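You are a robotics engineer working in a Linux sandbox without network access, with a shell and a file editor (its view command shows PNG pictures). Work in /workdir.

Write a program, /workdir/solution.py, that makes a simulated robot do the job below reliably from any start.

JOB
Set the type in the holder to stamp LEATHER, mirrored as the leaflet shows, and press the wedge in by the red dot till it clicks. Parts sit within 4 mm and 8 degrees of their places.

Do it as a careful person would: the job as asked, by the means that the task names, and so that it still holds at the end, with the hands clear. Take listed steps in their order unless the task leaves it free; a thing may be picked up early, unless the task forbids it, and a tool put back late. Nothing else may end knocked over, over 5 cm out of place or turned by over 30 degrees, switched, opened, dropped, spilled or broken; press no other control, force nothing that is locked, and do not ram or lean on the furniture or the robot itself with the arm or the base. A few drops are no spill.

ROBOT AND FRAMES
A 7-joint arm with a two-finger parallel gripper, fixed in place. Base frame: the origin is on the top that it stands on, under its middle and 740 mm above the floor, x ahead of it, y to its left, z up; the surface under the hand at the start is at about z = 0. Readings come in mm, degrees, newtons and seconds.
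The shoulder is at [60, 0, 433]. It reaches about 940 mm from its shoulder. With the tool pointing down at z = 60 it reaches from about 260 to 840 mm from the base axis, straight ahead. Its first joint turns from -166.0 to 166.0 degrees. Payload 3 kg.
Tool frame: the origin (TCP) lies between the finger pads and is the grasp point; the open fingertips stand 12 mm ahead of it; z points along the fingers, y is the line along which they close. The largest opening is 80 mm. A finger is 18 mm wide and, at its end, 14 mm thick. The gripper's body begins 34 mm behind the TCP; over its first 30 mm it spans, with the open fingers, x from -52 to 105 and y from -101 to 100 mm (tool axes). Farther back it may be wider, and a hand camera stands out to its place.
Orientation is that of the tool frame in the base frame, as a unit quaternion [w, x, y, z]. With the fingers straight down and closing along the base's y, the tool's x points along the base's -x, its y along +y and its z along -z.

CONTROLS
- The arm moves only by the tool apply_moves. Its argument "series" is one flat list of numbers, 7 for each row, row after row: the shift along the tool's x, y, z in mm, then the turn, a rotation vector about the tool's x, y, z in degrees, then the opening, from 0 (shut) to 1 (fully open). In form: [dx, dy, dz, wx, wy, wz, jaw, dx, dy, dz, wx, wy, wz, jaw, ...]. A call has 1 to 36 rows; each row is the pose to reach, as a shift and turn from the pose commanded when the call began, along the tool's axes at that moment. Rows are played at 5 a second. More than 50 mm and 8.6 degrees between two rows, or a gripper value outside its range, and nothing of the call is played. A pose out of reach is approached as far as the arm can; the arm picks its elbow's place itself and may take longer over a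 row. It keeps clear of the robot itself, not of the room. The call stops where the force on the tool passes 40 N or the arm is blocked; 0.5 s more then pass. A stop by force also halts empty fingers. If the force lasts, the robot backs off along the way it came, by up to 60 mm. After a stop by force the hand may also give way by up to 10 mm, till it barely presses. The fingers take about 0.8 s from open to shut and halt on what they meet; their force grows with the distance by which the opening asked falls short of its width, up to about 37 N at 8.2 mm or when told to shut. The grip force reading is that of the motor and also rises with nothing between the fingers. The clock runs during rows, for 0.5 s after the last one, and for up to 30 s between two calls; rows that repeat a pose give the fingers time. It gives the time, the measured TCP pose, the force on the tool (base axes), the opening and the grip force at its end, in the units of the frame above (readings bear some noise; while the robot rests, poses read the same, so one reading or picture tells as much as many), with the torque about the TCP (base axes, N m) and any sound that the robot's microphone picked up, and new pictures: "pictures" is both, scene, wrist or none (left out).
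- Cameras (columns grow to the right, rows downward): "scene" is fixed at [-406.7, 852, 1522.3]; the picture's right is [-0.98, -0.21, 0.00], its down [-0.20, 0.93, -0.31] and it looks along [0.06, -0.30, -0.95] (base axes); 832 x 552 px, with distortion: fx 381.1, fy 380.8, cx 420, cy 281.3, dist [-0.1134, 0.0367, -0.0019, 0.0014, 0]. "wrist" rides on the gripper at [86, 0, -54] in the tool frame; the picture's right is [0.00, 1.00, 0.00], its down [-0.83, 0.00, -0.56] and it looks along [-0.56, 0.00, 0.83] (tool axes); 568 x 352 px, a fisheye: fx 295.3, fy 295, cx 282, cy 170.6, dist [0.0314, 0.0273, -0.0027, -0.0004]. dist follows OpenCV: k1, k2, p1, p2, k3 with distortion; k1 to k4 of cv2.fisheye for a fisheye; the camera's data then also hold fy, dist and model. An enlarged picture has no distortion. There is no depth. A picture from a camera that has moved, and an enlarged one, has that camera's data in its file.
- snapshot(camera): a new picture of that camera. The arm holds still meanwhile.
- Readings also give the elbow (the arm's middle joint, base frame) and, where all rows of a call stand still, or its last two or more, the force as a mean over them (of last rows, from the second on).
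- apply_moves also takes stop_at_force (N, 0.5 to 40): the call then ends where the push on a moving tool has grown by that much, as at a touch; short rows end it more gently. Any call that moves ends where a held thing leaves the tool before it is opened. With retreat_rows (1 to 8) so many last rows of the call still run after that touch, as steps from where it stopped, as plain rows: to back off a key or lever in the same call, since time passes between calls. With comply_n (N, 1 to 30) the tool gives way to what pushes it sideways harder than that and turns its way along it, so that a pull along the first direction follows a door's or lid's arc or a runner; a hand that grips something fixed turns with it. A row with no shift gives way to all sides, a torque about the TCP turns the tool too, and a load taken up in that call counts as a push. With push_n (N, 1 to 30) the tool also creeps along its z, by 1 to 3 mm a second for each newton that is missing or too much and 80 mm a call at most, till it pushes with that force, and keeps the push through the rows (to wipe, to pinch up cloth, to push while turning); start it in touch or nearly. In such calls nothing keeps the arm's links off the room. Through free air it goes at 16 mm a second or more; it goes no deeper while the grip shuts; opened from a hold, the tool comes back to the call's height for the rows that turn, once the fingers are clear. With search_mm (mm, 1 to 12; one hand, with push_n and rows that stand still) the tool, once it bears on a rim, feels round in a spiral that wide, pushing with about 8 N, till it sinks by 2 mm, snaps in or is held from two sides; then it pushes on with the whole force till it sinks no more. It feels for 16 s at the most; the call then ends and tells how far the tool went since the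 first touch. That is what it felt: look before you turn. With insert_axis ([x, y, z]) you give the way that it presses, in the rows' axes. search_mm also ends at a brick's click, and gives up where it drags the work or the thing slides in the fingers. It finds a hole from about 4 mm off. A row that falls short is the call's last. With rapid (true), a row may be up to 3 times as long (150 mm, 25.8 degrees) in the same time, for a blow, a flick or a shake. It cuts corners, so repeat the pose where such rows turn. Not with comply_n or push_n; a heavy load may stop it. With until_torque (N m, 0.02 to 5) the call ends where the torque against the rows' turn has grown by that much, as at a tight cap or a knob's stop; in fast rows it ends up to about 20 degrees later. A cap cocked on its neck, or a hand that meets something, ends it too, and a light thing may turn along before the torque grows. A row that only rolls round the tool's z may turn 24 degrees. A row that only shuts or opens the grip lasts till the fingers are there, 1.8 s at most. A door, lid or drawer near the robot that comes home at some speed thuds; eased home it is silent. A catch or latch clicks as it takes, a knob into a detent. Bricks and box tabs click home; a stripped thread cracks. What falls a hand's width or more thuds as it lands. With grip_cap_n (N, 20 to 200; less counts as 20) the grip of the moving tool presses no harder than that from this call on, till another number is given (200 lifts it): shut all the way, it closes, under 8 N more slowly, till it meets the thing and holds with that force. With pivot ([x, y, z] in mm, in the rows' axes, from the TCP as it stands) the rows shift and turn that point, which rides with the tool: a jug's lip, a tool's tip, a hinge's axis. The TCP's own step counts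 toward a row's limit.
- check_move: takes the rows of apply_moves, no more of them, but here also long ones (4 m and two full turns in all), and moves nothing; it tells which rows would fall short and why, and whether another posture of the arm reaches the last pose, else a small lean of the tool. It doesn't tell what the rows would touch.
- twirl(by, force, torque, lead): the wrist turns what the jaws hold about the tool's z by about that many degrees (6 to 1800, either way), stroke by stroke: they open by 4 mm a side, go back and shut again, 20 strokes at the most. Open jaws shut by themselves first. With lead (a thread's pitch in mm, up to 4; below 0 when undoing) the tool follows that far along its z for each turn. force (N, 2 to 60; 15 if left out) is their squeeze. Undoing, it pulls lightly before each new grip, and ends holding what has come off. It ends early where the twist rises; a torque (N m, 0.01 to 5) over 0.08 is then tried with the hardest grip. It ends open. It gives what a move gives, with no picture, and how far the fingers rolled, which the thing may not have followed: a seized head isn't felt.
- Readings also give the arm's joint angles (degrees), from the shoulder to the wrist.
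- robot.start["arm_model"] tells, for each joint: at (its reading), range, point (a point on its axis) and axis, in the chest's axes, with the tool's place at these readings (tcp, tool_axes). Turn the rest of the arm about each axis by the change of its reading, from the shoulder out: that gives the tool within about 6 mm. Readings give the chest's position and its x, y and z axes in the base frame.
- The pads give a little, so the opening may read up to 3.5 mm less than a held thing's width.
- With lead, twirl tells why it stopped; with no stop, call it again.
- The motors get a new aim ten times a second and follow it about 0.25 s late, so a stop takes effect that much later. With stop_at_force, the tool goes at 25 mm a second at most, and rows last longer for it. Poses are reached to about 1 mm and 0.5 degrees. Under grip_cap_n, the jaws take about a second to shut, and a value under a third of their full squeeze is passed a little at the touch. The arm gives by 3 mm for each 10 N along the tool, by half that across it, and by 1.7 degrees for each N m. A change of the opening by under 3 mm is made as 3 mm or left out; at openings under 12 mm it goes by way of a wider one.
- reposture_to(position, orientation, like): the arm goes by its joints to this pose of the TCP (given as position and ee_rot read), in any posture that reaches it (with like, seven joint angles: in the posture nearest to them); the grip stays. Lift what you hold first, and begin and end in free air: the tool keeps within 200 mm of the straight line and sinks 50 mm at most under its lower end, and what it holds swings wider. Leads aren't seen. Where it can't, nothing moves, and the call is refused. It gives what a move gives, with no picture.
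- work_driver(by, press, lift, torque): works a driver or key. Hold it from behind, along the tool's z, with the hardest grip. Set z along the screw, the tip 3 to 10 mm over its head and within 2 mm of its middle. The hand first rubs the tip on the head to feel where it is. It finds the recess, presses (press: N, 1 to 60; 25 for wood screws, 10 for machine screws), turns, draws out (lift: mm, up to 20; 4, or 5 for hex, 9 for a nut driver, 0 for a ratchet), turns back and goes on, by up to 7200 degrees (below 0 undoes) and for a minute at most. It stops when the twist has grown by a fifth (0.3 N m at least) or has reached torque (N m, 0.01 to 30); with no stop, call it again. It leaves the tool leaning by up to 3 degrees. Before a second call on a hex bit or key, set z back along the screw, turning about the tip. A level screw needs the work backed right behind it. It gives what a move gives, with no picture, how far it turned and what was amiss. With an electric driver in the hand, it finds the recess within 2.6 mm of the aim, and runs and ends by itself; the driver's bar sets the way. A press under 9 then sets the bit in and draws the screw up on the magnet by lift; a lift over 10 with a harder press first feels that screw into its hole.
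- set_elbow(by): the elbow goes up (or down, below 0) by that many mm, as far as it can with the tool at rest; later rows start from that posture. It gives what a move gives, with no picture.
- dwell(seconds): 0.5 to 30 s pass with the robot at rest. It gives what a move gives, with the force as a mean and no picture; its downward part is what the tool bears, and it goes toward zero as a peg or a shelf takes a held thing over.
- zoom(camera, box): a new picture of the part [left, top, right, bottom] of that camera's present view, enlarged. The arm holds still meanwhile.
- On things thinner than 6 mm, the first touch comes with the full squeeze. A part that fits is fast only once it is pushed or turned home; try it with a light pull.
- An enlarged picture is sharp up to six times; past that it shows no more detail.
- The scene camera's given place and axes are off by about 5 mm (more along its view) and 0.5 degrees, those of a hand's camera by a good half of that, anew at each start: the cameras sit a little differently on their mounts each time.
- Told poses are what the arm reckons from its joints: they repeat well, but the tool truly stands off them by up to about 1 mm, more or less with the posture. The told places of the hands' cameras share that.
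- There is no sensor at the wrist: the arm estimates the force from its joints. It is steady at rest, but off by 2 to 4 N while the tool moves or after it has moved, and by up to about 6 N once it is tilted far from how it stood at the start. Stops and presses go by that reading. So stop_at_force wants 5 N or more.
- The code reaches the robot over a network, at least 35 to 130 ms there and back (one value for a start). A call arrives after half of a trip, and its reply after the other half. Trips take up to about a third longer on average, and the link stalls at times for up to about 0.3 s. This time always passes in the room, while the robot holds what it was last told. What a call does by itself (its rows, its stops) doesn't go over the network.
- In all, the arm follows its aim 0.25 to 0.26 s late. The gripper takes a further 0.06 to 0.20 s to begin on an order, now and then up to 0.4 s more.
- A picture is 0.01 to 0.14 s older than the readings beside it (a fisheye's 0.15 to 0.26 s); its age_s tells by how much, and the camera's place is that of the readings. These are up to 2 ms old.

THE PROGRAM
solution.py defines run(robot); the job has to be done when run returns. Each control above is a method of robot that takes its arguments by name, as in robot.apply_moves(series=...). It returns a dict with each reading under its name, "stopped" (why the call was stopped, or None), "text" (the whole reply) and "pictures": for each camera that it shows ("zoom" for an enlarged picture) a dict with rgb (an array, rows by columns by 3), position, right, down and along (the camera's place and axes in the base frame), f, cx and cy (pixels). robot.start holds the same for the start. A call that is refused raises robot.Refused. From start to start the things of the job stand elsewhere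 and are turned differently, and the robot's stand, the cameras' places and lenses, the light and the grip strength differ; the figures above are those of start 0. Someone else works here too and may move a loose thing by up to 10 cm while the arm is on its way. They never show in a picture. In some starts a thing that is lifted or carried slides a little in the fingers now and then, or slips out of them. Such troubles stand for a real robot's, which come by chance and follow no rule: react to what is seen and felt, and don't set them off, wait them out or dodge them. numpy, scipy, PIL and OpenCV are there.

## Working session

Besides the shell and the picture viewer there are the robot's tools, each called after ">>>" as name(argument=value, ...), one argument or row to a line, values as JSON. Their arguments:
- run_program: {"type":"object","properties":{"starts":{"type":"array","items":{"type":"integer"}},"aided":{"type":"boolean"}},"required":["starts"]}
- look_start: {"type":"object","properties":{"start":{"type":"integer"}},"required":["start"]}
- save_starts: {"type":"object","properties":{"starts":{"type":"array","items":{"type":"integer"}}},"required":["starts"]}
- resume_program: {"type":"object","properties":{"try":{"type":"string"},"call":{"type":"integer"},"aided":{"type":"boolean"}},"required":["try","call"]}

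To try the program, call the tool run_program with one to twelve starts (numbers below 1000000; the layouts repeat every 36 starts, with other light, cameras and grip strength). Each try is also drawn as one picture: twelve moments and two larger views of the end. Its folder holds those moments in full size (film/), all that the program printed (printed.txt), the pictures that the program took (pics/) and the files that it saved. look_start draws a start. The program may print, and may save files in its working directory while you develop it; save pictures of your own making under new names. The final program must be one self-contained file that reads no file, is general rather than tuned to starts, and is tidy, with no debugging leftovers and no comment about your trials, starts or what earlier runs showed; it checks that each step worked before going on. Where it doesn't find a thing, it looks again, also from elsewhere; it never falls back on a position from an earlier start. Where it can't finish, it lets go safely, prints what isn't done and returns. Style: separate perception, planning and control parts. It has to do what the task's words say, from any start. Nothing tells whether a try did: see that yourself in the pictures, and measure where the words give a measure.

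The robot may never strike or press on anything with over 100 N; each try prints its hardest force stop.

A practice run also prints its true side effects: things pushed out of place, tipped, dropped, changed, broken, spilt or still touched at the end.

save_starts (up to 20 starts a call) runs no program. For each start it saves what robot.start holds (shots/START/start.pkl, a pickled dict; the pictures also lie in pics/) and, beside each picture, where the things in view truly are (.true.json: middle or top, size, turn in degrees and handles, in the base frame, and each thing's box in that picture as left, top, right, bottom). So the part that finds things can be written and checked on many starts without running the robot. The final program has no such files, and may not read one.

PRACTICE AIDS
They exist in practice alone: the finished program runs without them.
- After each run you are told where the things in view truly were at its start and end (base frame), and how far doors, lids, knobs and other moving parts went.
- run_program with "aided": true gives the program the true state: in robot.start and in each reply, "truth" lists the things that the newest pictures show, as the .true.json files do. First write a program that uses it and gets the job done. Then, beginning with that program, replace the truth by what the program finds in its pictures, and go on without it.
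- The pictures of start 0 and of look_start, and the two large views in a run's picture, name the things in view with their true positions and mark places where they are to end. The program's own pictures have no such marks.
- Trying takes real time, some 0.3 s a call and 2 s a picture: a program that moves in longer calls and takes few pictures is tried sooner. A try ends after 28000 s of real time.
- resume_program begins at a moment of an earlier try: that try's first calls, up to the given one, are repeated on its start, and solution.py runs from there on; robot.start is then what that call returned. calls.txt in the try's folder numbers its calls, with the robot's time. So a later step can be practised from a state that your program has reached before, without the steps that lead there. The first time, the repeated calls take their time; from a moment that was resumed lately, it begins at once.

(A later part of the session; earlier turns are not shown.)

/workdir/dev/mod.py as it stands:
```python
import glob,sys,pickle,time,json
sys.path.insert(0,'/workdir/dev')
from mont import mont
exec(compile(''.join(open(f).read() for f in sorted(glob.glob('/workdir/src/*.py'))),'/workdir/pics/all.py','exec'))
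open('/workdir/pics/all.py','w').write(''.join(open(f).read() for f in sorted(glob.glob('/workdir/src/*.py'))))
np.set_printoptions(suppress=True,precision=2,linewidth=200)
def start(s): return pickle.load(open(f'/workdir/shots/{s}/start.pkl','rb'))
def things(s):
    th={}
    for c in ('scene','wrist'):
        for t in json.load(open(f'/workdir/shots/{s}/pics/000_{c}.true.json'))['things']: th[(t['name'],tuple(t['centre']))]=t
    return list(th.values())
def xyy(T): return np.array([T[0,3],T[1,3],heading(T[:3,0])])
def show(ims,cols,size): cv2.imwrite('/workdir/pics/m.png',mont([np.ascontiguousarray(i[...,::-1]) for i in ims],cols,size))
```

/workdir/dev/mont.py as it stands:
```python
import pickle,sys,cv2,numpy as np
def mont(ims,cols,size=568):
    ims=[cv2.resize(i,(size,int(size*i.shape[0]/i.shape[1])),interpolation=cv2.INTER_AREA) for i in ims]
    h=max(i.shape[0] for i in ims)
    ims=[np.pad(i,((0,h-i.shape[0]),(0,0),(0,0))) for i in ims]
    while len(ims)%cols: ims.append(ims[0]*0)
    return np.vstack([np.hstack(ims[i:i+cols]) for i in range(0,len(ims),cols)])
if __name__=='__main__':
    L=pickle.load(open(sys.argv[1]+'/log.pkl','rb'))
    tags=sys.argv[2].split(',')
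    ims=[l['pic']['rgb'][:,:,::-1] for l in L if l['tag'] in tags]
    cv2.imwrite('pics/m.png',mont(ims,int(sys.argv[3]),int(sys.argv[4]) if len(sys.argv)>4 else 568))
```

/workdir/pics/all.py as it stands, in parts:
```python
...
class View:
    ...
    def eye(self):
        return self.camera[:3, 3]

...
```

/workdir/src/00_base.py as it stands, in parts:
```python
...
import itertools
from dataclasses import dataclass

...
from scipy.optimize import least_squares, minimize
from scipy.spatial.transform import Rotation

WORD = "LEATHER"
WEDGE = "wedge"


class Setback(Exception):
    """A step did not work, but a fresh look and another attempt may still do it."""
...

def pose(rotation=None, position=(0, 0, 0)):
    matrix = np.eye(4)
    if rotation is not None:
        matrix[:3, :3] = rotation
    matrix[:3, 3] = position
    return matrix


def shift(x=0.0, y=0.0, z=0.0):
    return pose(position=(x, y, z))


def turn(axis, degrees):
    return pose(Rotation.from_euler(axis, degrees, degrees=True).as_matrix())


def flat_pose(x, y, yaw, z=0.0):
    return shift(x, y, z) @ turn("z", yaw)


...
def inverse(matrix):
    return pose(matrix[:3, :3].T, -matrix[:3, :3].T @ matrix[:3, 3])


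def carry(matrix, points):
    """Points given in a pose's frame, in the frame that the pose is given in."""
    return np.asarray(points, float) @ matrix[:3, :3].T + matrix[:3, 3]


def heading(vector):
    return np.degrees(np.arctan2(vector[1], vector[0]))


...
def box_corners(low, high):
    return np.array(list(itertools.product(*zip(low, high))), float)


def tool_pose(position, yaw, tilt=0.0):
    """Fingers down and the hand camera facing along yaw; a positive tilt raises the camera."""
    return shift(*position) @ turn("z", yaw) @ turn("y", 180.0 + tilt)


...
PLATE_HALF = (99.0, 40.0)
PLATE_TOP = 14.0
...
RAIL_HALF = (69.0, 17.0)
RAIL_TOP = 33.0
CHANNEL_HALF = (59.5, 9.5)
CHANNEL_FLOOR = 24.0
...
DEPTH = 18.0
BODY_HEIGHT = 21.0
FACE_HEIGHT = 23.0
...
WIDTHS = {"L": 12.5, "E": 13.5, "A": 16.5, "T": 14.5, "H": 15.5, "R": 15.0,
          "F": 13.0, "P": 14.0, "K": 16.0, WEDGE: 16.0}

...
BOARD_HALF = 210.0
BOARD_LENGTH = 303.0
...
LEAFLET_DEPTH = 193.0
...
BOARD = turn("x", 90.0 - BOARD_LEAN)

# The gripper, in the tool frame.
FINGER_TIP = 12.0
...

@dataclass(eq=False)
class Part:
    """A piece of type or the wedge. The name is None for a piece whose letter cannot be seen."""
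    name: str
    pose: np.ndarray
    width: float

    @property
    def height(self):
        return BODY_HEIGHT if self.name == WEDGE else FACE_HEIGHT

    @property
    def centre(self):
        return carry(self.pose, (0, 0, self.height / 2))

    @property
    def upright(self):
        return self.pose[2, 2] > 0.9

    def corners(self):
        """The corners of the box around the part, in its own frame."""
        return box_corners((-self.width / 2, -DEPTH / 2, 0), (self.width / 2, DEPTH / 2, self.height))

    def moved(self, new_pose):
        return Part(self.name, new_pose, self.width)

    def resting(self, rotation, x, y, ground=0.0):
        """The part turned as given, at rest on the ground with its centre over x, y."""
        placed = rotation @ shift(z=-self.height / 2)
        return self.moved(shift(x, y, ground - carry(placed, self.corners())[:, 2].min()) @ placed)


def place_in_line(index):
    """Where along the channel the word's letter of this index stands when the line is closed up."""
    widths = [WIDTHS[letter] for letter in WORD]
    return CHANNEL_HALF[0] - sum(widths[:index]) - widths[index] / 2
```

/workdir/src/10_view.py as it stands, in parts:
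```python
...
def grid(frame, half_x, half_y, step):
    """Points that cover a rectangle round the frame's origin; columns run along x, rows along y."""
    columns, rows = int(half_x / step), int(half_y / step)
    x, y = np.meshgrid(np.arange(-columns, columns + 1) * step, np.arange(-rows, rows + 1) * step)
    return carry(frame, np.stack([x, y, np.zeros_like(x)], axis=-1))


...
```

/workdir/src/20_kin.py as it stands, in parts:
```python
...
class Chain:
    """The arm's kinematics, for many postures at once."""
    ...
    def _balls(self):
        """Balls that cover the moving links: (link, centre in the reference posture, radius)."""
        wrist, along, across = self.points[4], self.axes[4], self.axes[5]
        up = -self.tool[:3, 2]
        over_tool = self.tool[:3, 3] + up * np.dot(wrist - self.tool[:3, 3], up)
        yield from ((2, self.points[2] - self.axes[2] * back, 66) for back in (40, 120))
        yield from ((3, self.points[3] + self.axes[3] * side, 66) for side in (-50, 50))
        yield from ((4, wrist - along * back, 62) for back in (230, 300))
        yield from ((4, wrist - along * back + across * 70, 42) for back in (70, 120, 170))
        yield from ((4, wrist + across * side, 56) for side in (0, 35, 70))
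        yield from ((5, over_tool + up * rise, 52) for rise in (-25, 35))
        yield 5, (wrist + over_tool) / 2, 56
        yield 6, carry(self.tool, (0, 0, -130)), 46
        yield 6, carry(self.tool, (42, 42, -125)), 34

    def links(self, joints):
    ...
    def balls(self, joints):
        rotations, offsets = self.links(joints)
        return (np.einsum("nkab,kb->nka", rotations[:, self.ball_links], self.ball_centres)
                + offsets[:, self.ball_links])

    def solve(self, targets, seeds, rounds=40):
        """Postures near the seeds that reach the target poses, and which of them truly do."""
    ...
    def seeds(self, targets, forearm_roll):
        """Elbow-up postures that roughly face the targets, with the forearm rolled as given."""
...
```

View /workdir/pics/m.png

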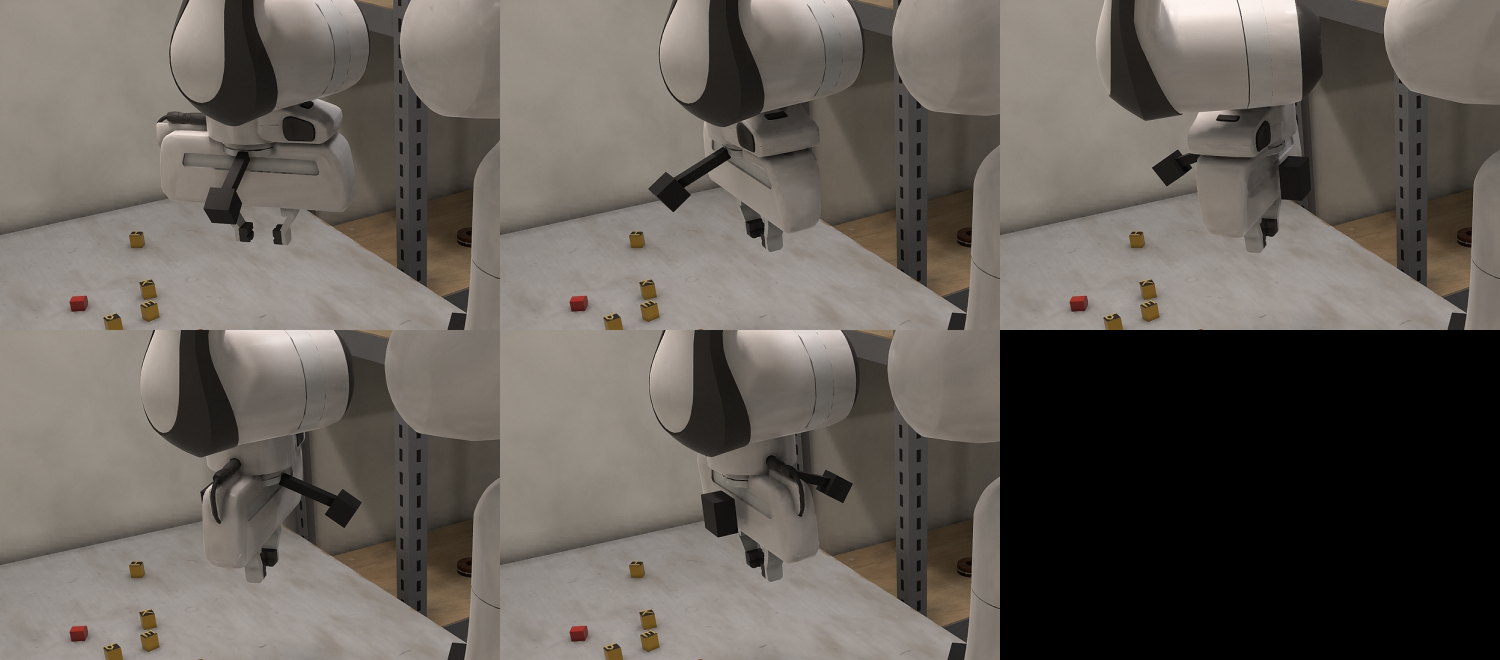

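```bash
cd /workdir && python3 - <<'EOF'
s=open('src/20_kin.py').read()
s=s.replace("""        yield 6, carry(self.tool, (42, 42, -125)), 34
""","")
s=s.rstrip()+"\n\n\n"
open('src/20_kin.py','w').write(s)
s=open('src/00_base.py').read()
a=s.index("# The gripper, in the tool frame.")
b=s.index("@dataclass(eq=False)")
s=s[:a]+'''# The hand, in the tool frame.
FINGER_TIP = 12.0
FINGER_HALF = 9.0
FINGER_THICKNESS = 14.0
FULL_OPENING = 80.0
HAND_CAMERA = shift(86, 0, -54) @ turn("y", -34.1)


'''+s[b:]
a=s.index("@dataclass(eq=False)")
b=s.index("def place_in_line")
s=s[:a]+'''@dataclass(eq=False)
class Part:
    """A piece of type or the wedge. Of a part that is not yet measured only the place is known."""
    name: str
    pose: np.ndarray
    width: float
    measured: bool = True

    @property
    def size(self):
        return np.array([self.width, DEPTH, BODY_HEIGHT if self.name == WEDGE else FACE_HEIGHT])

    @property
    def centre(self):
        return carry(self.pose, (0, 0, self.size[2] / 2))

    @property
    def up(self):
        """The part's own axis that points most nearly upward."""
        return AXES[np.argmax(AXES @ self.pose[2, :3])]

    @property
    def upright(self):
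        return self.measured and self.pose[2, 2] > 0.95

    @property
    def bounds(self):
        """Two opposite corners of a box that holds the part, in its own frame."""
        half = self.size / 2 if self.measured else np.array([14.0, 14.0, 12.0])
        return (0, 0, self.size[2] / 2) - half, (0, 0, self.size[2] / 2) + half

    @property
    def corners(self):
        return carry(self.pose, box_corners(*self.bounds))

    def moved(self, new_pose):
        return Part(self.name, new_pose, self.width)

    def resting(self, up, x, y, yaw, ground=0.0):
        """The part at rest with this axis of its own upward and its centre over x, y."""
        across = np.roll(np.abs(up), 1)
        laid = pose([across, np.cross(up, across), up]) @ shift(z=-self.size[2] / 2)
        return self.moved(flat_pose(x, y, yaw, ground + np.abs(up) @ self.size / 2) @ laid)


'''+s[b:]
s=s.replace('''WEDGE = "wedge"
''','''WEDGE = "wedge"
UNREAD = "unread type"
''')
s=s.replace('''def pose(rotation=None''','''AXES = np.r_[np.eye(3), -np.eye(3)]
UP = AXES[2]


def pose(rotation=None''')
s=s.replace('''"K": 16.0, WEDGE: 16.0}''','''"K": 16.0, WEDGE: 16.0, UNREAD: 14.5}''')
s=s.replace('''    """Where along the channel the word's letter of this index stands when the line is closed up."""
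    widths = [WIDTHS[letter] for letter in WORD]
    return CHANNEL_HALF[0] - sum(widths[:index]) - widths[index] / 2
''','''    """Where along the channel the part of this index stands when the line is closed up."""
    widths = [WIDTHS[name] for name in LINE]
    return CHANNEL_HALF[0] - sum(widths[:index]) - widths[index] / 2
''')
s=s.replace('''WORD = "LEATHER"
WEDGE = "wedge"
UNREAD = "unread type"
''','''WEDGE = "wedge"
UNREAD = "unread type"
LINE = [*"LEATHER", WEDGE]
''')
s=s.replace("from dataclasses import dataclass","from dataclasses import dataclass, field")
s=s.replace("from scipy.spatial.transform","from scipy.spatial import ConvexHull\nfrom scipy.spatial.transform")
s=s.rstrip()+'''


@dataclass
class Bench:
    """What is known of the work place."""
    holder: np.ndarray = None
    leaflet: np.ndarray = None
    loose: list = field(default_factory=list)
    line: list = field(default_factory=list)
    table_points: list = field(default_factory=list)

    def ground(self, point):
        """The height of what a part would rest on at this place."""
        away = np.abs(carry(inverse(self.holder), point)[:2])
        levels = ((CHANNEL_HALF, CHANNEL_FLOOR), (RAIL_HALF, RAIL_TOP), (PLATE_HALF, PLATE_TOP))
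        return next((top for half, top in levels if (away < half).all()), 0.0)


'''
open('src/00_base.py','w').write(s)
EOF
cat > src/21_plan.py <<'EOF'
class Boxes:
    """A set of boxes, each given by a frame, two corners in it, and a distance to keep from it."""

    FAR = 25.0

    def __init__(self, boxes):
        frames, low, high, self.margins = (np.array(column, float) for column in zip(*boxes))
        self.axes = frames[:, :3, :3]
        self.centres = frames[:, :3, 3] + np.einsum("mab,mb->ma", self.axes, (low + high) / 2)
        self.halves = np.abs(high - low) / 2

    def distances(self, points):
        local = np.einsum("mba,...mb->...ma", self.axes, points[..., None, :] - self.centres)
        return np.linalg.norm(np.maximum(np.abs(local) - self.halves, 0), axis=-1) - self.margins

    def clearance(self, others, frames):
        """The room that is left to other boxes when they are put at each of the frames."""
        centres = np.einsum("nab,hb->nha", frames[:, :3, :3], others.centres) + frames[:, None, :3, 3]
        near = self.distances(centres) - np.linalg.norm(others.halves, axis=1)[:, None] < self.FAR
        frame, other, own = np.nonzero(near)
        first = (frames[frame, :3, :3] @ others.axes[other]).transpose(0, 2, 1)
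        second = self.axes[own].transpose(0, 2, 1)
        lines = np.concatenate([first, second, np.cross(first[:, :, None], second[:, None]).reshape(-1, 9, 3)], 1)
        lines /= np.linalg.norm(lines, axis=2, keepdims=True) + 1e-6
        gaps = (np.abs(lines @ (centres[frame, other] - self.centres[own])[:, :, None])
                - np.abs(lines @ first.transpose(0, 2, 1)) @ others.halves[other][:, :, None]
                - np.abs(lines @ second.transpose(0, 2, 1)) @ self.halves[own][:, :, None])
        room = np.full(len(frames), self.FAR)
        np.minimum.at(room, frame, gaps.max(axis=1)[:, 0] - self.margins[own])
        return room


def hand_shape(opening, load=None):
    """The hand, with the part that it holds, in the tool frame."""
    tool, inner = np.eye(4), opening / 2
    boxes = [(tool, (-32, -101, -100), (32, 101, -34), 0), (tool, (-36, -98, -145), (52, 98, -100), 0),
             (tool, (-52, -25, -90), (-32, 25, -44), 0), (HAND_CAMERA, (-10, -15, -26), (10, 15, 0), 0),
             (tool, (30, -8, -122), (100, 8, -70), 0)]
    for side in (-1, 1):
        boxes += [(tool, (-FINGER_HALF, side * inner, -10),
                   (FINGER_HALF, side * (inner + FINGER_THICKNESS), FINGER_TIP), 0),
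                  (tool, (-11, side * inner, -34), (11, side * (inner + 26), -10), 0)]
    if load is not None:
        boxes.append((load.pose, *load.bounds, 0))
    return Boxes(boxes)


def surroundings(bench, without=()):
    """All that the hand has to keep clear of. Until the leaflet is found, that is all below its top."""
    base = np.eye(4)
    floor = 0 if bench.leaflet is not None else 285
    boxes = [(base, (-2000, -2000, -500), (2000, 2000, floor), 2.0),
             (base, (-195, -129, 70), (149, 214, 100), 2.0),
             (base, (60, 0, 100), (60, 0, 480), 74.0)]
    if bench.leaflet is None:
        return Boxes(boxes)
    boxes += [(bench.holder, (*np.negative(PLATE_HALF), 0), (*PLATE_HALF, PLATE_TOP), 2.0),
              (bench.holder, (*np.negative(RAIL_HALF), 0), (*RAIL_HALF, RAIL_TOP), 0.5),
              (bench.leaflet @ BOARD, (-BOARD_HALF, 0, -100), (BOARD_HALF, BOARD_LENGTH, 0), 10.0),
              (bench.leaflet, (-BOARD_HALF, 150, 0), (BOARD_HALF, LEAFLET_DEPTH, 265), 10.0)]
    boxes += [(part.pose, *part.bounds, 1.5) for part in bench.loose + bench.line if part not in without]
    if bench.table_points:
        boxes += walls(bench)
    return Boxes(boxes)


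def walls(bench):
    """Walls that shut in the space which the pictures have shown to be free."""
    local = inverse(bench.holder)
    known = np.r_[carry(local, bench.table_points)[:, :2] + np.array([[[-140]], [[140]]]),
                  carry(local, [(60, 0, 0)] * len(bench.table_points))[:, :2] + np.array([[[-330]], [[330]]])]
    low, high = known.min((0, 1)), known.max((0, 1))
    back = carry(local @ bench.leaflet, [(x, LEAFLET_DEPTH + 30, 0) for x in (-BOARD_HALF, BOARD_HALF)])[:, 1]
    low[1], high[1] = (low[1], back.max()) if back[0] > 0 else (back.min(), high[1])
    far = 2000
    return [(bench.holder, corner, opposite, 0.0) for corner, opposite in (
        ((-far, -far, 0), (low[0], far, far)), ((high[0], -far, 0), (far, far, far)),
        ((-far, -far, 0), (far, low[1], far)), ((-far, high[1], 0), (far, far, far)))]


@dataclass(eq=False)
class Visit:
    """A tool pose, the pose from which a straight way leads to it, and the arm's posture there."""
    pose: np.ndarray
    entry: np.ndarray
    joints: np.ndarray
    cost: float


@dataclass(eq=False)
class Grasp:
    """How the hand holds a part: the tool in the part's frame, and the pose to close the fingers in."""
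    hold: np.ndarray
    pose: np.ndarray
    width: float
    opening: float
    cost: float
    next_up: np.ndarray = None


@dataclass(eq=False)
class Transfer:
    grasp: Grasp
    pick: Visit
    put: Visit
    into_line: bool


class Planner:
    """Chooses grasps, places, viewpoints and ways that the arm can reach without touching anything."""

    LINE_GRIP = 22.5
    LEAN_RANGE = (-35, 55)

    def __init__(self, chain, bench):
        self.chain, self.bench = chain, bench
        self.failed = []

    def _arm_room(self, joints, around):
        room = around.distances(self.chain.balls(joints)) - self.chain.ball_radii[:, None]
        room[:, self.chain.ball_links < 5, 2] = Boxes.FAR
        return np.minimum(room.min((1, 2)), Boxes.FAR)

    def visits(self, poses, entries, opening, without=(), stop_short=0.0):
        """For each pose the easiest visit by the straight way from its entry, or None."""
        poses, entries = np.array(poses).reshape(-1, 4, 4), np.array(entries).reshape(-1, 4, 4)
        around, visits = surroundings(self.bench, without), [None] * len(poses)
        openings, room = np.broadcast_to(opening, len(poses)), np.full(len(poses), Boxes.FAR)
        for width in np.unique(openings):
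            for share in (stop_short, 0.15, 0.35, 0.6, 1.0):
                live = np.flatnonzero((openings == width) & (room > 0))
                between = poses[live] + share * (entries[live] - poses[live])
                room[live] = np.minimum(room[live], around.clearance(hand_shape(width), between) - 5 * share)
        for failed in self.failed:
            room[(np.abs(poses - failed)[:, :3] < (0.03, 0.03, 0.03, 6.0)).all((1, 2))] = 0
        for forearm_roll in (0, 70, -70, 130, -130):
            live = np.array([index for index in np.flatnonzero(room > 0) if visits[index] is None], int)
            if not len(live):
                break
            inner, reached = self.chain.solve(poses[live], self.chain.seeds(poses[live], forearm_roll))
            live, inner = live[reached], inner[reached]
            if not len(live):
                continue
            outer, reached = self.chain.solve(entries[live], inner)
            arm_room = np.minimum(self._arm_room(inner, around), self._arm_room(outer, around) - 5)
            slack = np.minimum(np.minimum(inner, outer) - self.chain.low, self.chain.high - np.maximum(inner, outer))
            cost = (np.abs(outer[:, 2]) / 60 + np.abs(outer[:, 4]) / 120 + np.maximum(0, 1 - slack.min(1) / 6)
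                    + 1.5 * np.maximum(0, 1 - room[live] / 3) + np.maximum(0, 1 - arm_room / 20)
                    + np.maximum(0, 1 - inner[:, 3] / 35))
            for k in np.flatnonzero(reached & (arm_room > 0) & (np.abs(outer - inner).max(1) < 40)):
                visits[live[k]] = Visit(poses[live[k]], entries[live[k]], outer[k], cost[k])
        return visits

    @staticmethod
    def entry_over(tool):
        """The pose from which the hand comes down on a part, and sees it well."""
        return shift(z=20) @ tool @ shift(z=-45)

    def viewpoint(self, target, joints, yaws, tilts=(0,), distances=(150,), opening=FULL_OPENING):
        """The easiest pose with the camera aimed at the target; earlier choices are preferred."""
        choices = list(itertools.product(enumerate(yaws), enumerate(tilts), enumerate(distances)))
        poses = [tool_pose(target, yaw, tilt) @ shift(*-carry(HAND_CAMERA, (0, 0, distance)))
                 for (_, yaw), (_, tilt), (_, distance) in choices]
        ranked = [(visit.cost + sum(rank for rank, _ in choice) + np.abs(visit.joints - joints).max() / 200, visit)
                  for choice, visit in zip(choices, self.visits(poses, poses, opening)) if visit]
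        return min(ranked, key=lambda pair: pair[0], default=(0, None))[1]

    def route(self, joints, visit, opening, load=None):
        """Postures that lead by free ways from these joints to the visit's, or None."""
        hand, around = hand_shape(opening, load), surroundings(self.bench)
        ends = np.array([joints, visit.joints])
        options = [[(0.0, end)] for end in ends]
        for rise, draw in ((30, 0), (70, 0), (70, 0.15), (150, 0.1), (150, -0.3), (260, 0.2), (260, -0.2)):
            targets = self.chain.tools(ends)
            targets[:, :3, 3] += (0, 0, rise) - draw * (targets[:, :3, 3] - self.chain.shoulder) * (1, 1, 0)
            for choices, raised, reached in zip(options, *self.chain.solve(targets, ends)):
                choices += [(rise + 20.0, raised)] * int(reached)
        for (_, first), (_, second) in sorted(itertools.product(*options), key=lambda pair: pair[0][0] + pair[1][0]):
            stops = [ends[0], first, second, ends[1]]
            legs = [leg for leg in zip(stops, stops[1:]) if leg[0] is not leg[1] and np.ptp(leg, axis=0).max() > 0.01]
            if all(self._is_free(*leg, hand, around) for leg in legs):
                return [stop for leg in legs for stop in self._split(*leg)][:-1]
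        return None

    def _is_free(self, first, second, hand, around):
        """Whether the way by the joints keeps 8 mm clear, or no less clear than its nearer end."""
        joints = np.linspace(first, second, int(np.abs(second - first).max() / 1.5) + 3)
        tools = self.chain.tools(joints)
        room = np.minimum(around.clearance(hand, tools), self._arm_room(joints, around))
        return room.min() >= min(8.0, room[0] - 0.5, room[-1] - 0.5)

    def _split(self, first, second):
        """The way by the joints, cut where the tool would stray far from the straight line."""
        places = self.chain.tools(np.linspace(first, second, 9))[:, :3, 3]
        if np.linalg.norm(places - np.linspace(places[0], places[-1], 9), axis=1).max() < 120:
            return [second]
        return self._split(first, (first + second) / 2) + self._split((first + second) / 2, second)

    def _grasps(self, part, hold, cost, next_up=None):
        """The grasp with this hold, and its variants in which the closing fingers turn the part."""
        width = np.abs(hold[:3, 1]) @ part.size
        centre = shift(*part.centre)
        for twist in (0, -14, 14, -26, 26):
            closing = centre @ turn("z", twist) @ inverse(centre) @ part.pose @ hold
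            span = np.ptp(part.corners @ closing[:3, 1])
            for play, penalty in ((10, 0.0), (6, 0.7)):
                yield Grasp(hold, closing, width, np.ceil((span + play) / 2) * 2,
                            cost + penalty + abs(twist) / 4, next_up)

    def line_grasps(self, part):
        """Grasps from above by the faces that lie against the rails, with the pads clear of the neighbour."""
        for flip in (1, -1) if part.name in ("H", WEDGE) else (1,):
            for yaw in (0, 180):
                hold = tool_pose((flip * (part.width / 2 - FINGER_HALF - 0.5), 0, self.LINE_GRIP), yaw)
                yield from self._grasps(part, hold, 0.0)

    def table_grasps(self, part, next_ups):
        """Grasps with which the part can be set on the table with one of these axes upward."""
        up, centre = part.up, np.array([0, 0, part.size[2] / 2])
        on_holder = self.bench.ground(part.centre) > 0 or part.corners[:, 2].min() > 3
        for next_up, across in itertools.product(next_ups, AXES):
            if across @ up or across @ next_up or up @ next_up < 0:
                continue
            level = pose(np.c_[np.cross(up, across), across, -up])
            for tilt, extra in itertools.product((0, 10, -10, 20, -20, 30, -28, -35, 42, 49, 55), (0, 4, 8, 12)):
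                hold = level @ turn("y", tilt)
                next_tilt = np.degrees(np.arctan2(hold[:3, 0] @ next_up, -hold[:3, 2] @ next_up))
                lean = abs(next_tilt - np.clip(next_tilt, *self.LEAN_RANGE))
                rise, next_rise = (max(np.interp(angle, (-35, 0, 45, 55), (18.5, 16, 18.5, 20))
                                       - np.abs(axis) @ part.size / 2, 0) for angle, axis in ((tilt, up), (next_tilt, next_up)))
                rise += extra
                hold[:3, 3] = centre + rise * up + next_rise * next_up * (up @ next_up == 0)
                if lean <= 8 and (extra == 0 or on_holder) and rise < np.abs(up) @ part.size / 2 + 10:
                    yield from self._grasps(part, hold, abs(tilt) / 25 + lean / 5 + extra / 3, next_up)

    def _picks(self, part, grasps):
        """The grasps that can be reached, each with its visit; of the variants of one hold only the best."""
        visits = self.visits([grasp.pose for grasp in grasps], [self.entry_over(grasp.pose) for grasp in grasps],
                             [grasp.opening for grasp in grasps], without=[part])
        picks = sorted((pick for pick in zip(grasps, visits) if pick[1]), key=lambda pick: pick[0].cost + pick[1].cost)
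        return list({id(grasp.hold): (grasp, visit) for grasp, visit in reversed(picks)}.values())[::-1]

    def line_visit(self, hold, index):
        """The visit that puts a part so held at its place; the hand rolls a little only where it must."""
        hold = turn("z", 180) @ hold if hold[0, 3] > 0 and LINE[index] in ("H", WEDGE) else hold
        rolls = (0, 3, -3, 5, -5, 7, -7)
        poses = [self.bench.holder @ shift(place_in_line(index), 0, CHANNEL_FLOOR + 4) @ turn("x", roll)
                 @ shift(z=-4) @ hold for roll in rolls]
        visits = self.visits(poses, [shift(z=38) @ each for each in poses], DEPTH + 8, self.bench.line, 0.06)
        for roll, visit in zip(rolls, visits):
            if visit:
                visit.cost += abs(roll) / 2
        return min(filter(None, visits), key=lambda visit: visit.cost, default=None)

    def free_spots(self, near, without=(), count=10):
        """Roomy places on the known part of the table, the handiest first."""
        bench = self.bench
        spots = grid(bench.holder, 600, 400, 15).reshape(-1, 3)
        edges = ConvexHull(np.array(bench.table_points)[:, :2]).equations
        spots = spots[(spots[:, :2] @ edges[:, :2].T + edges[:, 2] < -5).all(1)]
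        room = surroundings(bench, without).distances(spots + (0, 0, 12))[:, 1:].min(1)
        reach = np.linalg.norm(spots[:, :2] - self.chain.shoulder[:2], axis=1)
        cost = (np.maximum(0, 90 - room) / 15 + np.maximum(0, np.abs(reach - 450) - 90) / 30
                + np.linalg.norm(spots - near, axis=1) / 300 + np.linalg.norm(spots - bench.holder[:3, 3], axis=1) / 300)
        cost[room < 35] = np.inf
        chosen = []
        while len(chosen) < count and cost.min() < np.inf:
            chosen.append((cost.min(), spots[cost.argmin()]))
            cost[np.linalg.norm(spots - chosen[-1][1], axis=1) < 55] = np.inf
        return chosen

    def table_visits(self, part, grasp, goals):
        """The visits that set a part so held down as the goals show, leaning where the hand cannot."""
        poses = []
        for goal in goals:
            tool = goal.pose @ grasp.hold
            tilt = np.degrees(np.arctan2(tool[2, 0], -tool[2, 2]))
            tool = tool @ turn("y", np.clip(tilt, *self.LEAN_RANGE) - tilt)
            lowest = part.moved(tool @ inverse(grasp.hold)).corners[:, 2].min()
            poses.append(shift(z=-lowest) @ tool)
        return self.visits(poses, [self.entry_over(tool) for tool in poses], grasp.width + 10, [part])

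    def _onward_grasps(self, part, index):
        """The grasps that bring the part a step nearer to its place."""
        if not part.upright:
            return list(self.table_grasps(part, [UP] if part.up[2] == 0 else AXES[AXES[:, 2] == 0]))
        return list(self.line_grasps(part)) if index is not None and part.name == LINE[index] else []

    def _staged(self, part, picks, index, must_lead_on):
        """The best transfer by one of the picks to a free spot, from where the next step is easy."""
        spots, transfers = self.free_spots(part.centre, [part]), []
        for spot_cost, spot in spots:
            for grasp, pick in picks[:6]:
                goals = [part.resting(grasp.next_up, *spot[:2], yaw) for yaw in range(0, 360, 20)]
                for goal, put in zip(goals, self.table_visits(part, grasp, goals)):
                    if put:
                        travel = np.abs(put.joints - pick.joints).max() / 100
                        transfers.append((spot_cost + grasp.cost + pick.cost + put.cost + travel, goal,
                                          Transfer(grasp, pick, put, False)))
            transfers.sort(key=lambda entry: entry[0])
            for _, goal, transfer in transfers[:10]:
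                if not must_lead_on or self._leads_on(goal, part, index):
                    return transfer
            transfers = []
        return None

    def _leads_on(self, goal, part, index):
        grasps = [grasp for grasp in self._onward_grasps(goal, index) if np.allclose(grasp.pose, goal.pose @ grasp.hold)]
        visits = self.visits([grasp.pose for grasp in grasps], [self.entry_over(grasp.pose) for grasp in grasps],
                             [grasp.opening for grasp in grasps], without=[part])
        return any(visit and visit.cost < 2 and (not goal.upright or self.line_visit(grasp.hold, index))
                   for grasp, visit in zip(grasps, visits))

    def transfer(self, part, index):
        """The next move of a part towards the line's place of this index (None: just stand it on the table)."""
        picks = self._picks(part, self._onward_grasps(part, index))
        best = None
        if part.upright:
            direct = [Transfer(grasp, pick, self.line_visit(grasp.hold, index), True) for grasp, pick in picks]
            best = min((each for each in direct if each.put), default=None, key=lambda each: (
                each.grasp.cost + each.pick.cost + each.put.cost + np.abs(each.put.joints - each.pick.joints).max() / 100))
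        elif picks:
            best = self._staged(part, picks, index, False)
        if best is None or best.grasp.cost + best.pick.cost > 4.5:
            picks = self._picks(part, list(self.table_grasps(part, [part.up])))
            if picks and (best is None or picks[0][0].cost + picks[0][1].cost + 2 < best.grasp.cost + best.pick.cost):
                wanted = not part.upright or (index is not None and part.name == LINE[index])
                best = self._staged(part, picks, index, wanted) or best
        return best


EOF
cat > dev/t2.py <<'EOF'
from mod import *
import stats
R=pickle.load(open('dev/holders.pkl','rb'))
def bench_of(s):
    T=things(s); P=[t for t in T if 'leaflet' not in t['name']]
    g=lambda n:np.array([t['centre'][:2] for t in T if n in t['name']]).mean(0)
    mid=(g(' l ')+g(' r ')+g(' a ')+g(' h '))/4
    c=min([q for q in R[s][0]+R[s][1]],key=lambda q:np.hypot(q[1]-mid[0],q[2]-mid[1])-q[0]*300)
    yaw=round(c[3]/45)*45
    H=flat_pose(c[1],c[2],yaw)
    if carry(inverse(H),(*g(' a '),0))[0]<0: H=H@turn('z',180)
    if s==0: H=flat_pose(245.8,23.5,-90)
    if s==1: H=flat_pose(438.1,-91.4,-45)
    b=Bench(H)
    lf=[t for t in T if 'leaf' in t['name']]
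    b.leaflet=flat_pose(*lf[0]['centre'][:2],lf[0]['yaw'])@shift(0,-96.5) if lf else H@shift(0,290-96.5)
    for t in P:
        n=WEDGE if 'wedge' in t['name'] else t['name'].split()[1].upper()
        if n==WEDGE: p=flat_pose(*t['centre'][:2],t['yaw'],8)@turn('y',-90)@shift(z=-10.5)
        else: p=flat_pose(*t['centre'][:2],t['yaw'])
        b.loose.append(Part(n,p,WIDTHS[n]))
    b.table_points=[p.centre for p in b.loose]+list(carry(H,box_corners((-99,-40,0),(99,40,0))))+list(carry(b.leaflet,[(-210,0,0),(210,0,0)]))
    return b
def simulate(s,b=None):
    b=b or bench_of(s); st=start(s); pl=Planner(Chain(st),b)
    v=pl.viewpoint(b.holder[:3,3],np.array(st['joint angles']),[xyy(b.holder)[2]+k for k in (90,0,180)],(0,15),(250,))
    q=v.joints; out=[]; t0=time.time(); tmax=0
    for i,n in enumerate(LINE):
        c=[p for p in b.loose if p.name==n]
        if not c: out.append(n+'?'); b.line.append(Part(n,b.holder@shift(place_in_line(i),0,24),WIDTHS[n])); continue
        p=c[0]; txt=n[0]+':'
        for k in range(5):
            t=time.time(); tr=pl.transfer(p,i); tmax=max(tmax,time.time()-t)
            if tr is None: txt+='FAIL'; b.loose.remove(p); break
            r1=pl.route(q,tr.pick,tr.grasp.opening)
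            b.loose.remove(p); load=p.moved(inverse(tr.grasp.hold))
            r2=pl.route(tr.pick.joints,tr.put,tr.grasp.width,load); q=tr.put.joints
            tl=np.degrees(np.arctan2(tr.pick.pose[2,0],-tr.pick.pose[2,2]))
            txt+=f"{'I' if tr.into_line else 's'}({tl:.0f}|{tr.grasp.cost+tr.pick.cost:.1f},{tr.put.cost:.1f}"+''.join('' if r==[] else ' NOROUTE' if r is None else f' v{len(r)}' for r in (r1,r2))+')'
            p=p.moved(tr.put.pose@inverse(tr.grasp.hold))
            if tr.into_line: b.line.append(p); break
            p=p.resting(p.up,*p.centre[:2],heading(p.pose[:3,:3]@np.roll(np.abs(p.up),1))); b.loose.append(p)
        out.append(txt)
    print(s,' '.join(out),round(time.time()-t0,1),round(tmax,1),flush=True)
if __name__=='__main__':
    for s in map(int,sys.argv[1:]) if len(sys.argv)>1 else range(36): simulate(s)
EOF
python3 dev/t2.py
```

```text
0 L:I(-0|0.0,6.0 v1) E:I(-0|0.5,6.0) A:I(-0|0.1,6.0) T:I(-0|5.9,6.0) H:I(-0|0.0,6.0 v1 v2) E:s(10|1.7,0.9 v1 v2)I(-0|0.0,7.3) R:I(-0|0.0,7.2 v1 v1) w:s(-35|3.2,1.5 v1 v1)I(-0|0.0,7.2 v2) 1.5 0.2
1 L:I(-0|0.1,0.0) E:I(-0|0.0,0.0) A:I(-0|0.0,0.0) T:I(-0|1.2,0.0) H:I(-0|0.0,0.0 v1) E:I(-0|0.0,0.0) R:I(-0|1.9,0.0) w:s(-35|2.9,2.0 v1 v3)I(-0|0.0,0.0 v1) 0.7 0.1
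2 L:I(-0|1.7,0.0) E:I(-0|1.3,0.0) A:I(-0|0.0,0.0) T:I(-0|0.0,0.0) H:I(-0|0.0,0.0) E:I(-0|0.0,0.0) R:I(-0|1.1,0.0) w:s(0|1.3,0.5)s(-28|3.4,0.6 v1)I(-0|0.0,0.0) 0.8 0.2
3 L:I(-0|3.5,0.0 v1 v1) E:I(-0|0.0,0.0) A:I(-0|0.0,0.0) T:I(-0|0.0,0.0) H:I(-0|0.0,0.0 v1) E:I(-0|0.0,0.0) R:I(-0|0.0,0.0) w:s(-10|1.3,0.9 v1)s(49|4.2,0.4 v1)I(-0|0.0,0.0) 1.1 0.4
4 L:I(-0|0.0,0.0) E:I(-0|0.0,0.0) A:I(-0|0.7,0.0) T:I(-0|0.0,0.0) H:I(-0|0.0,0.0) E:I(-0|0.0,0.0) R:I(-0|0.0,0.0) w:s(-35|2.7,1.4 v1 v1)I(-0|0.0,0.0) 0.6 0.2
5 L:I(-0|0.0,0.0 v1 v1) E:I(-0|3.5,0.0) A:s(20|5.6,1.3 v1)I(-0|0.0,0.0) T:I(-0|1.1,0.0) H:I(-0|0.0,0.0 v1 v1) E:I(-0|0.0,0.0) R:I(-0|0.0,0.0) w:s(-10|1.3,1.1 v1 v2)s(0|0.5,0.5)s(0|0.5,0.5)s(0|0.5,0.5)s(0|0.5,0.5) 2.8 0.5
6 L:I(-0|0.0,0.0) E:I(-0|0.0,0.0) A:I(-0|0.0,0.0) T:I(-0|0.4,0.0) H:I(-0|0.0,0.0 v1) E:I(-0|0.0,0.0) R:I(-0|0.6,0.0) w:s(-0|0.5,0.5 v1)s(0|0.5,0.5)s(0|0.5,0.5)s(0|0.5,0.5)s(0|0.5,0.5) 2.4 0.4
7 L:I(-0|4.8,0.0) E:I(-0|0.0,0.0) A:s(-10|1.4,0.8)I(-0|0.0,0.0) T:I(-0|0.0,0.0) H:I(-0|0.0,0.0) E:I(-0|0.0,0.0) R:I(-0|0.9,0.0) w:s(-35|3.7,1.4 v1 v1)I(-0|0.0,0.0) 1.1 0.3
8 L:I(-0|6.5,0.0) E:I(-0|0.0,0.0) A:I(-0|0.0,0.0) T:I(-0|0.0,0.0) H:I(-0|0.0,0.0) E:I(-0|0.0,0.0) R:I(-0|1.2,0.0) w:s(-35|2.7,1.2 v1 v2)I(-0|0.0,0.0 v1) 0.7 0.1
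9 L:I(-0|0.2,0.0) E:s(0|0.5,0.5)I(-0|0.1,0.0) A:I(-0|0.0,0.0) T:I(-0|0.3,0.0) H:s(-20|1.8,1.0)I(-0|0.0,0.0) E:I(-0|0.0,0.0) R:I(-0|0.4,0.0) w:s(-35|2.8,1.7 v1 v3)I(-0|0.0,0.0 v1 v1) 1.5 0.4
10 L:I(-0|0.8,0.0) E:s(-10|1.6,1.1)I(-0|0.0,0.0) A:I(-0|0.0,0.0) T:I(-0|0.6,0.0) H:I(-0|0.0,0.0) E:I(-0|0.0,0.0) R:s(10|1.7,1.0 v1 v1)I(-0|1.0,0.0) w:s(-35|2.7,1.6 v1 v2)I(-0|0.0,0.0) 1.3 0.2
11 L:I(-0|1.3,0.0) E:I(-0|0.1,0.0) A:I(-0|0.0,0.0) T:I(-0|0.0,0.0) H:I(-0|0.0,0.0) E:I(-0|0.0,0.4) R:I(-0|0.3,0.0) w:s(0|0.5,0.5)s(49|4.4,0.0)I(-0|0.0,0.0) 0.9 0.3
12 L:I(-0|0.0,0.0) E:I(-0|0.0,0.0) A:I(-0|0.0,0.0) T:I(-0|0.2,0.0) H:s(49|3.3,0.8)I(-0|0.0,0.0) E:I(-0|0.0,0.0) R:I(-0|1.2,0.0) w:s(-28|2.7,1.2 v1)s(0|0.5,0.5)s(0|0.5,0.5)s(0|0.5,0.5)s(0|0.5,0.5) 3.5 0.5
13 L:I(-0|0.3,0.0) E:s(30|6.3,1.8)I(-0|0.0,0.0) A:I(-0|1.9,0.0) T:s(0|0.7,0.5)I(-0|0.0,0.0) H:s(-28|2.4,1.5 v1)I(-0|0.0,0.0) E:I(-0|0.0,0.0 v1) R:I(-0|1.1,0.0) w:s(-28|3.9,0.6 v1 v1)I(-0|0.0,0.0) 1.8 0.5
14 L:I(-0|0.0,0.0) E:I(-0|0.1,0.0) A:I(-0|0.0,0.0) T:I(-0|0.2,0.0) H:I(-0|0.0,0.0 v1) E:I(-0|0.0,0.0) R:I(-0|1.4,0.0) w:s(-35|2.9,1.2 v1 v2)I(-0|0.0,0.0 v1) 0.7 0.1
15 L:s(-35|2.6,0.9)I(-0|0.0,0.0) E:I(-0|1.1,0.0) A:I(-0|0.0,0.0) T:I(-0|1.2,0.0) H:s(-20|2.2,1.7 v2)I(-0|0.0,0.0) E:I(-0|0.0,0.0) R:I(-0|0.7,0.0) w:s(-35|3.8,1.7 v1 v1)I(-0|0.0,0.0) 1.7 0.5
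16 L:I(-0|0.0,0.0 v1 v1) E:s(0|4.1,0.5)I(-0|0.0,0.0) A:I(-0|0.0,0.0 v1) T:s(42|6.5,1.4 v1)I(-0|0.0,0.0 v1) H:I(-0|0.1,0.0 v1) E:I(-0|0.0,0.2) R:I(-0|0.3,0.4 v1 v1) w:s(0|0.5,0.5 v1)s(0|0.5,0.5)s(0|0.5,0.5)s(0|0.5,0.5)s(0|0.5,0.5) 4.9 0.7
17 L:I(-0|0.2,0.0) E:s(0|0.5,0.5)I(-0|1.0,0.0) A:I(-0|0.0,0.0) T:I(-0|0.0,0.0) H:I(-0|0.0,0.0 v1) E:I(-0|0.0,0.0) R:I(-0|1.1,0.0) w:s(-35|3.7,1.5 v1 v1)I(-0|0.0,0.0) 0.8 0.2
18 L:I(-0|0.3,0.0) E:I(-0|0.0,0.0) A:I(-0|0.0,0.0) T:I(-0|0.0,0.0) H:I(-0|0.0,0.0) E:I(-0|0.0,0.0) R:I(-0|1.2,0.0) w:s(-35|2.7,1.6 v1 v2)I(-0|0.0,0.0) 0.7 0.2
19 L:I(-0|0.0,0.0) E:I(-0|0.0,0.0) A:I(-0|0.0,0.0) T:I(-0|0.1,0.0) H:I(-0|0.0,0.0 v1) E? R:I(-0|0.8,0.0) w:s(-35|2.7,1.3 v2)I(-0|0.0,0.0 v1) 0.7 0.2
20 L:I(-0|0.9,0.0) E:s(-35|3.3,0.8 v2)I(-0|0.0,0.0) A:I(-0|2.1,0.0) T:I(-0|0.1,0.0) H:I(-0|0.0,0.0 v1) E:I(-0|0.0,0.0) R:s(0|1.7,0.5)I(-0|0.0,0.0) w:s(-28|3.7,1.5 v2)I(-0|0.0,0.0) 1.4 0.3
21 L:I(-0|0.7,0.0) E:I(-0|0.6,0.0) A:I(-0|0.0,0.0) T:I(-0|0.0,0.0) H:I(-0|0.0,0.0 v1) E:I(-0|0.0,0.0) R:s(49|6.0,0.4 v1)I(-0|0.0,0.0) w:s(-35|2.8,1.3 v1 v1)I(-0|0.0,0.0 v1) 0.9 0.3
22 L:I(-0|1.3,0.0) E:I(-0|0.0,0.0) A:I(-0|0.0,0.0) T:I(-0|0.2,0.0) H:s(-20|1.9,1.7)I(-0|0.0,0.0) E:I(-0|0.0,0.0) R:I(-0|1.4,0.0) w:s(-35|2.7,2.2 v1 v2)I(-0|0.0,0.0 v1) 1.3 0.5
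23 L:I(-0|0.0,0.0) E:I(-0|0.2,0.0) A:I(-0|0.0,0.0) T:s(0|1.4,0.5)I(-0|0.0,0.0) H:I(-0|0.0,0.0 v1) E:I(-0|0.0,0.0) R:I(-0|1.9,0.0) w:s(-35|2.6,1.3 v1 v1)I(-0|0.0,0.0 v1) 0.8 0.2
24 L:I(-0|0.2,0.0) E:I(-0|1.1,0.0) A:I(-0|0.0,0.0) T:I(-0|1.1,0.0) H:I(-0|0.0,0.0 v1) E:I(-0|0.0,0.0) R:I(-0|1.2,0.0) w:s(-0|0.7,0.5)s(49|3.9,0.1)I(-0|0.0,0.0) 1.1 0.2
25 L:s(30|6.9,1.1 v1 v2)I(-0|0.0,4.7) E:I(-0|1.2,3.6 v1) A:I(-0|0.0,3.6) T:I(-0|1.5,3.6) H:I(-0|0.0,3.6) E:s(49|2.3,0.3 v1)I(-0|0.0,3.6) R:I(-0|0.2,3.6) w:s(0|0.5,0.5)s(-35|3.0,1.7 v1)I(-0|0.0,3.6) 2.0 0.3
26 L:I(-0|4.9,0.0) E:I(-0|3.5,0.0) A:I(-0|0.0,0.0) T:s(49|2.5,2.0 v1 v1)I(-0|0.0,0.2 v2) H:I(-0|0.0,0.5 v1) E:I(-0|0.0,0.7) R:I(-0|0.0,1.0) w:s(-35|2.8,1.7 v1 v1)I(-0|0.0,1.5 v1) 1.1 0.2
27 L:I(-0|0.2,0.0) E:I(-0|3.7,0.0) A:I(-0|0.0,0.0) T:I(-0|0.0,0.0) H:I(-0|0.0,0.0) E:I(-0|0.0,0.0) R:s(0|1.8,0.5)I(-0|0.0,0.0) w:s(0|0.5,0.5)s(-28|3.6,1.7 v1)I(-0|0.0,0.0) 1.1 0.3
28 L:I(-0|1.7,0.0) E:s(-20|2.6,1.0)I(-0|0.0,0.0) A:I(-0|0.0,0.0) T:I(-0|0.0,0.0) H:s(-10|1.3,0.9)I(-0|0.0,0.0) E:I(-0|0.0,0.0) R:s(0|1.7,0.5)I(-0|0.0,0.0) w:s(-28|4.2,0.4 v1)I(-0|0.0,0.0) 1.5 0.4
29 L:I(-0|0.9,0.0) E:I(-0|0.0,0.0) A:I(-0|0.0,0.0) T:I(-0|0.0,0.0) H:I(-0|0.0,0.0) E:I(-0|1.7,0.0) R:I(-0|1.2,0.0) w:s(-35|2.7,1.4 v1 v1)I(-0|0.0,0.0) 0.7 0.2
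30 L:I(-0|0.0,0.0) E:I(-0|0.0,0.0) A:I(-0|0.0,0.0) T:I(-0|1.4,0.0) H:I(-0|0.0,0.0) E:I(-0|0.0,0.0) R:I(-0|1.4,0.0) w:s(-28|4.0,0.6 v1 v1)I(-0|0.0,0.0 v1) 0.7 0.2
31 L:I(-0|1.3,0.0) E:I(-0|3.6,0.0) A:I(-0|0.0,0.0) T:I(-0|0.0,0.0) H:s(49|4.3,0.6 v1 v2)I(-0|0.0,0.0) E:I(-0|0.0,0.0 v1) R:s(0|1.8,0.5)I(-0|0.0,0.0) wedge? 1.2 0.5
32 L:I(-0|3.8,0.0) E:I(-0|0.2,0.0) A:I(-0|0.0,0.0) T:I(-0|0.0,0.0) H:s(-28|2.4,1.0)I(-0|0.0,0.0) E:I(-0|0.0,0.0) R:s(-35|2.3,0.8 v1)I(-0|0.0,0.0) w:s(-28|3.5,0.5 v1 v1)I(-0|0.0,0.0) 1.4 0.5
33 L:I(-0|0.0,0.0) E:s(55|11.5,1.6 v2 v1)I(-0|0.0,0.0 v1) A:I(-0|0.0,0.0) T:I(-0|0.0,0.0) H:s(-10|1.3,0.9)I(-0|0.0,0.0) E:I(-0|0.0,0.0) R:I(-0|2.7,0.0) w:s(0|0.5,0.5)s(-35|3.0,1.4 v1)I(-0|0.0,0.0) 1.7 0.3
34 L:I(-0|0.4,0.0) E:I(-0|0.0,0.0) A:I(-0|0.0,0.0) T:I(-0|0.3,0.0) H:I(-0|0.0,0.0 v1) E:I(-0|0.0,0.0) R:I(-0|3.7,0.0) w:s(-35|2.9,2.0 v1 v1)I(-0|0.0,0.0) 0.7 0.1
35 L:I(-0|1.3,0.0) E:I(-0|0.5,0.0) A:I(-0|0.0,0.0) T:I(-0|0.0,0.0) H:I(-0|0.0,0.0) E:I(-0|0.0,0.0) R:I(-0|1.1,0.0) w:s(-35|6.2,1.2 v1 v1)I(-0|0.0,0.0 v1) 0.8 0.2
```

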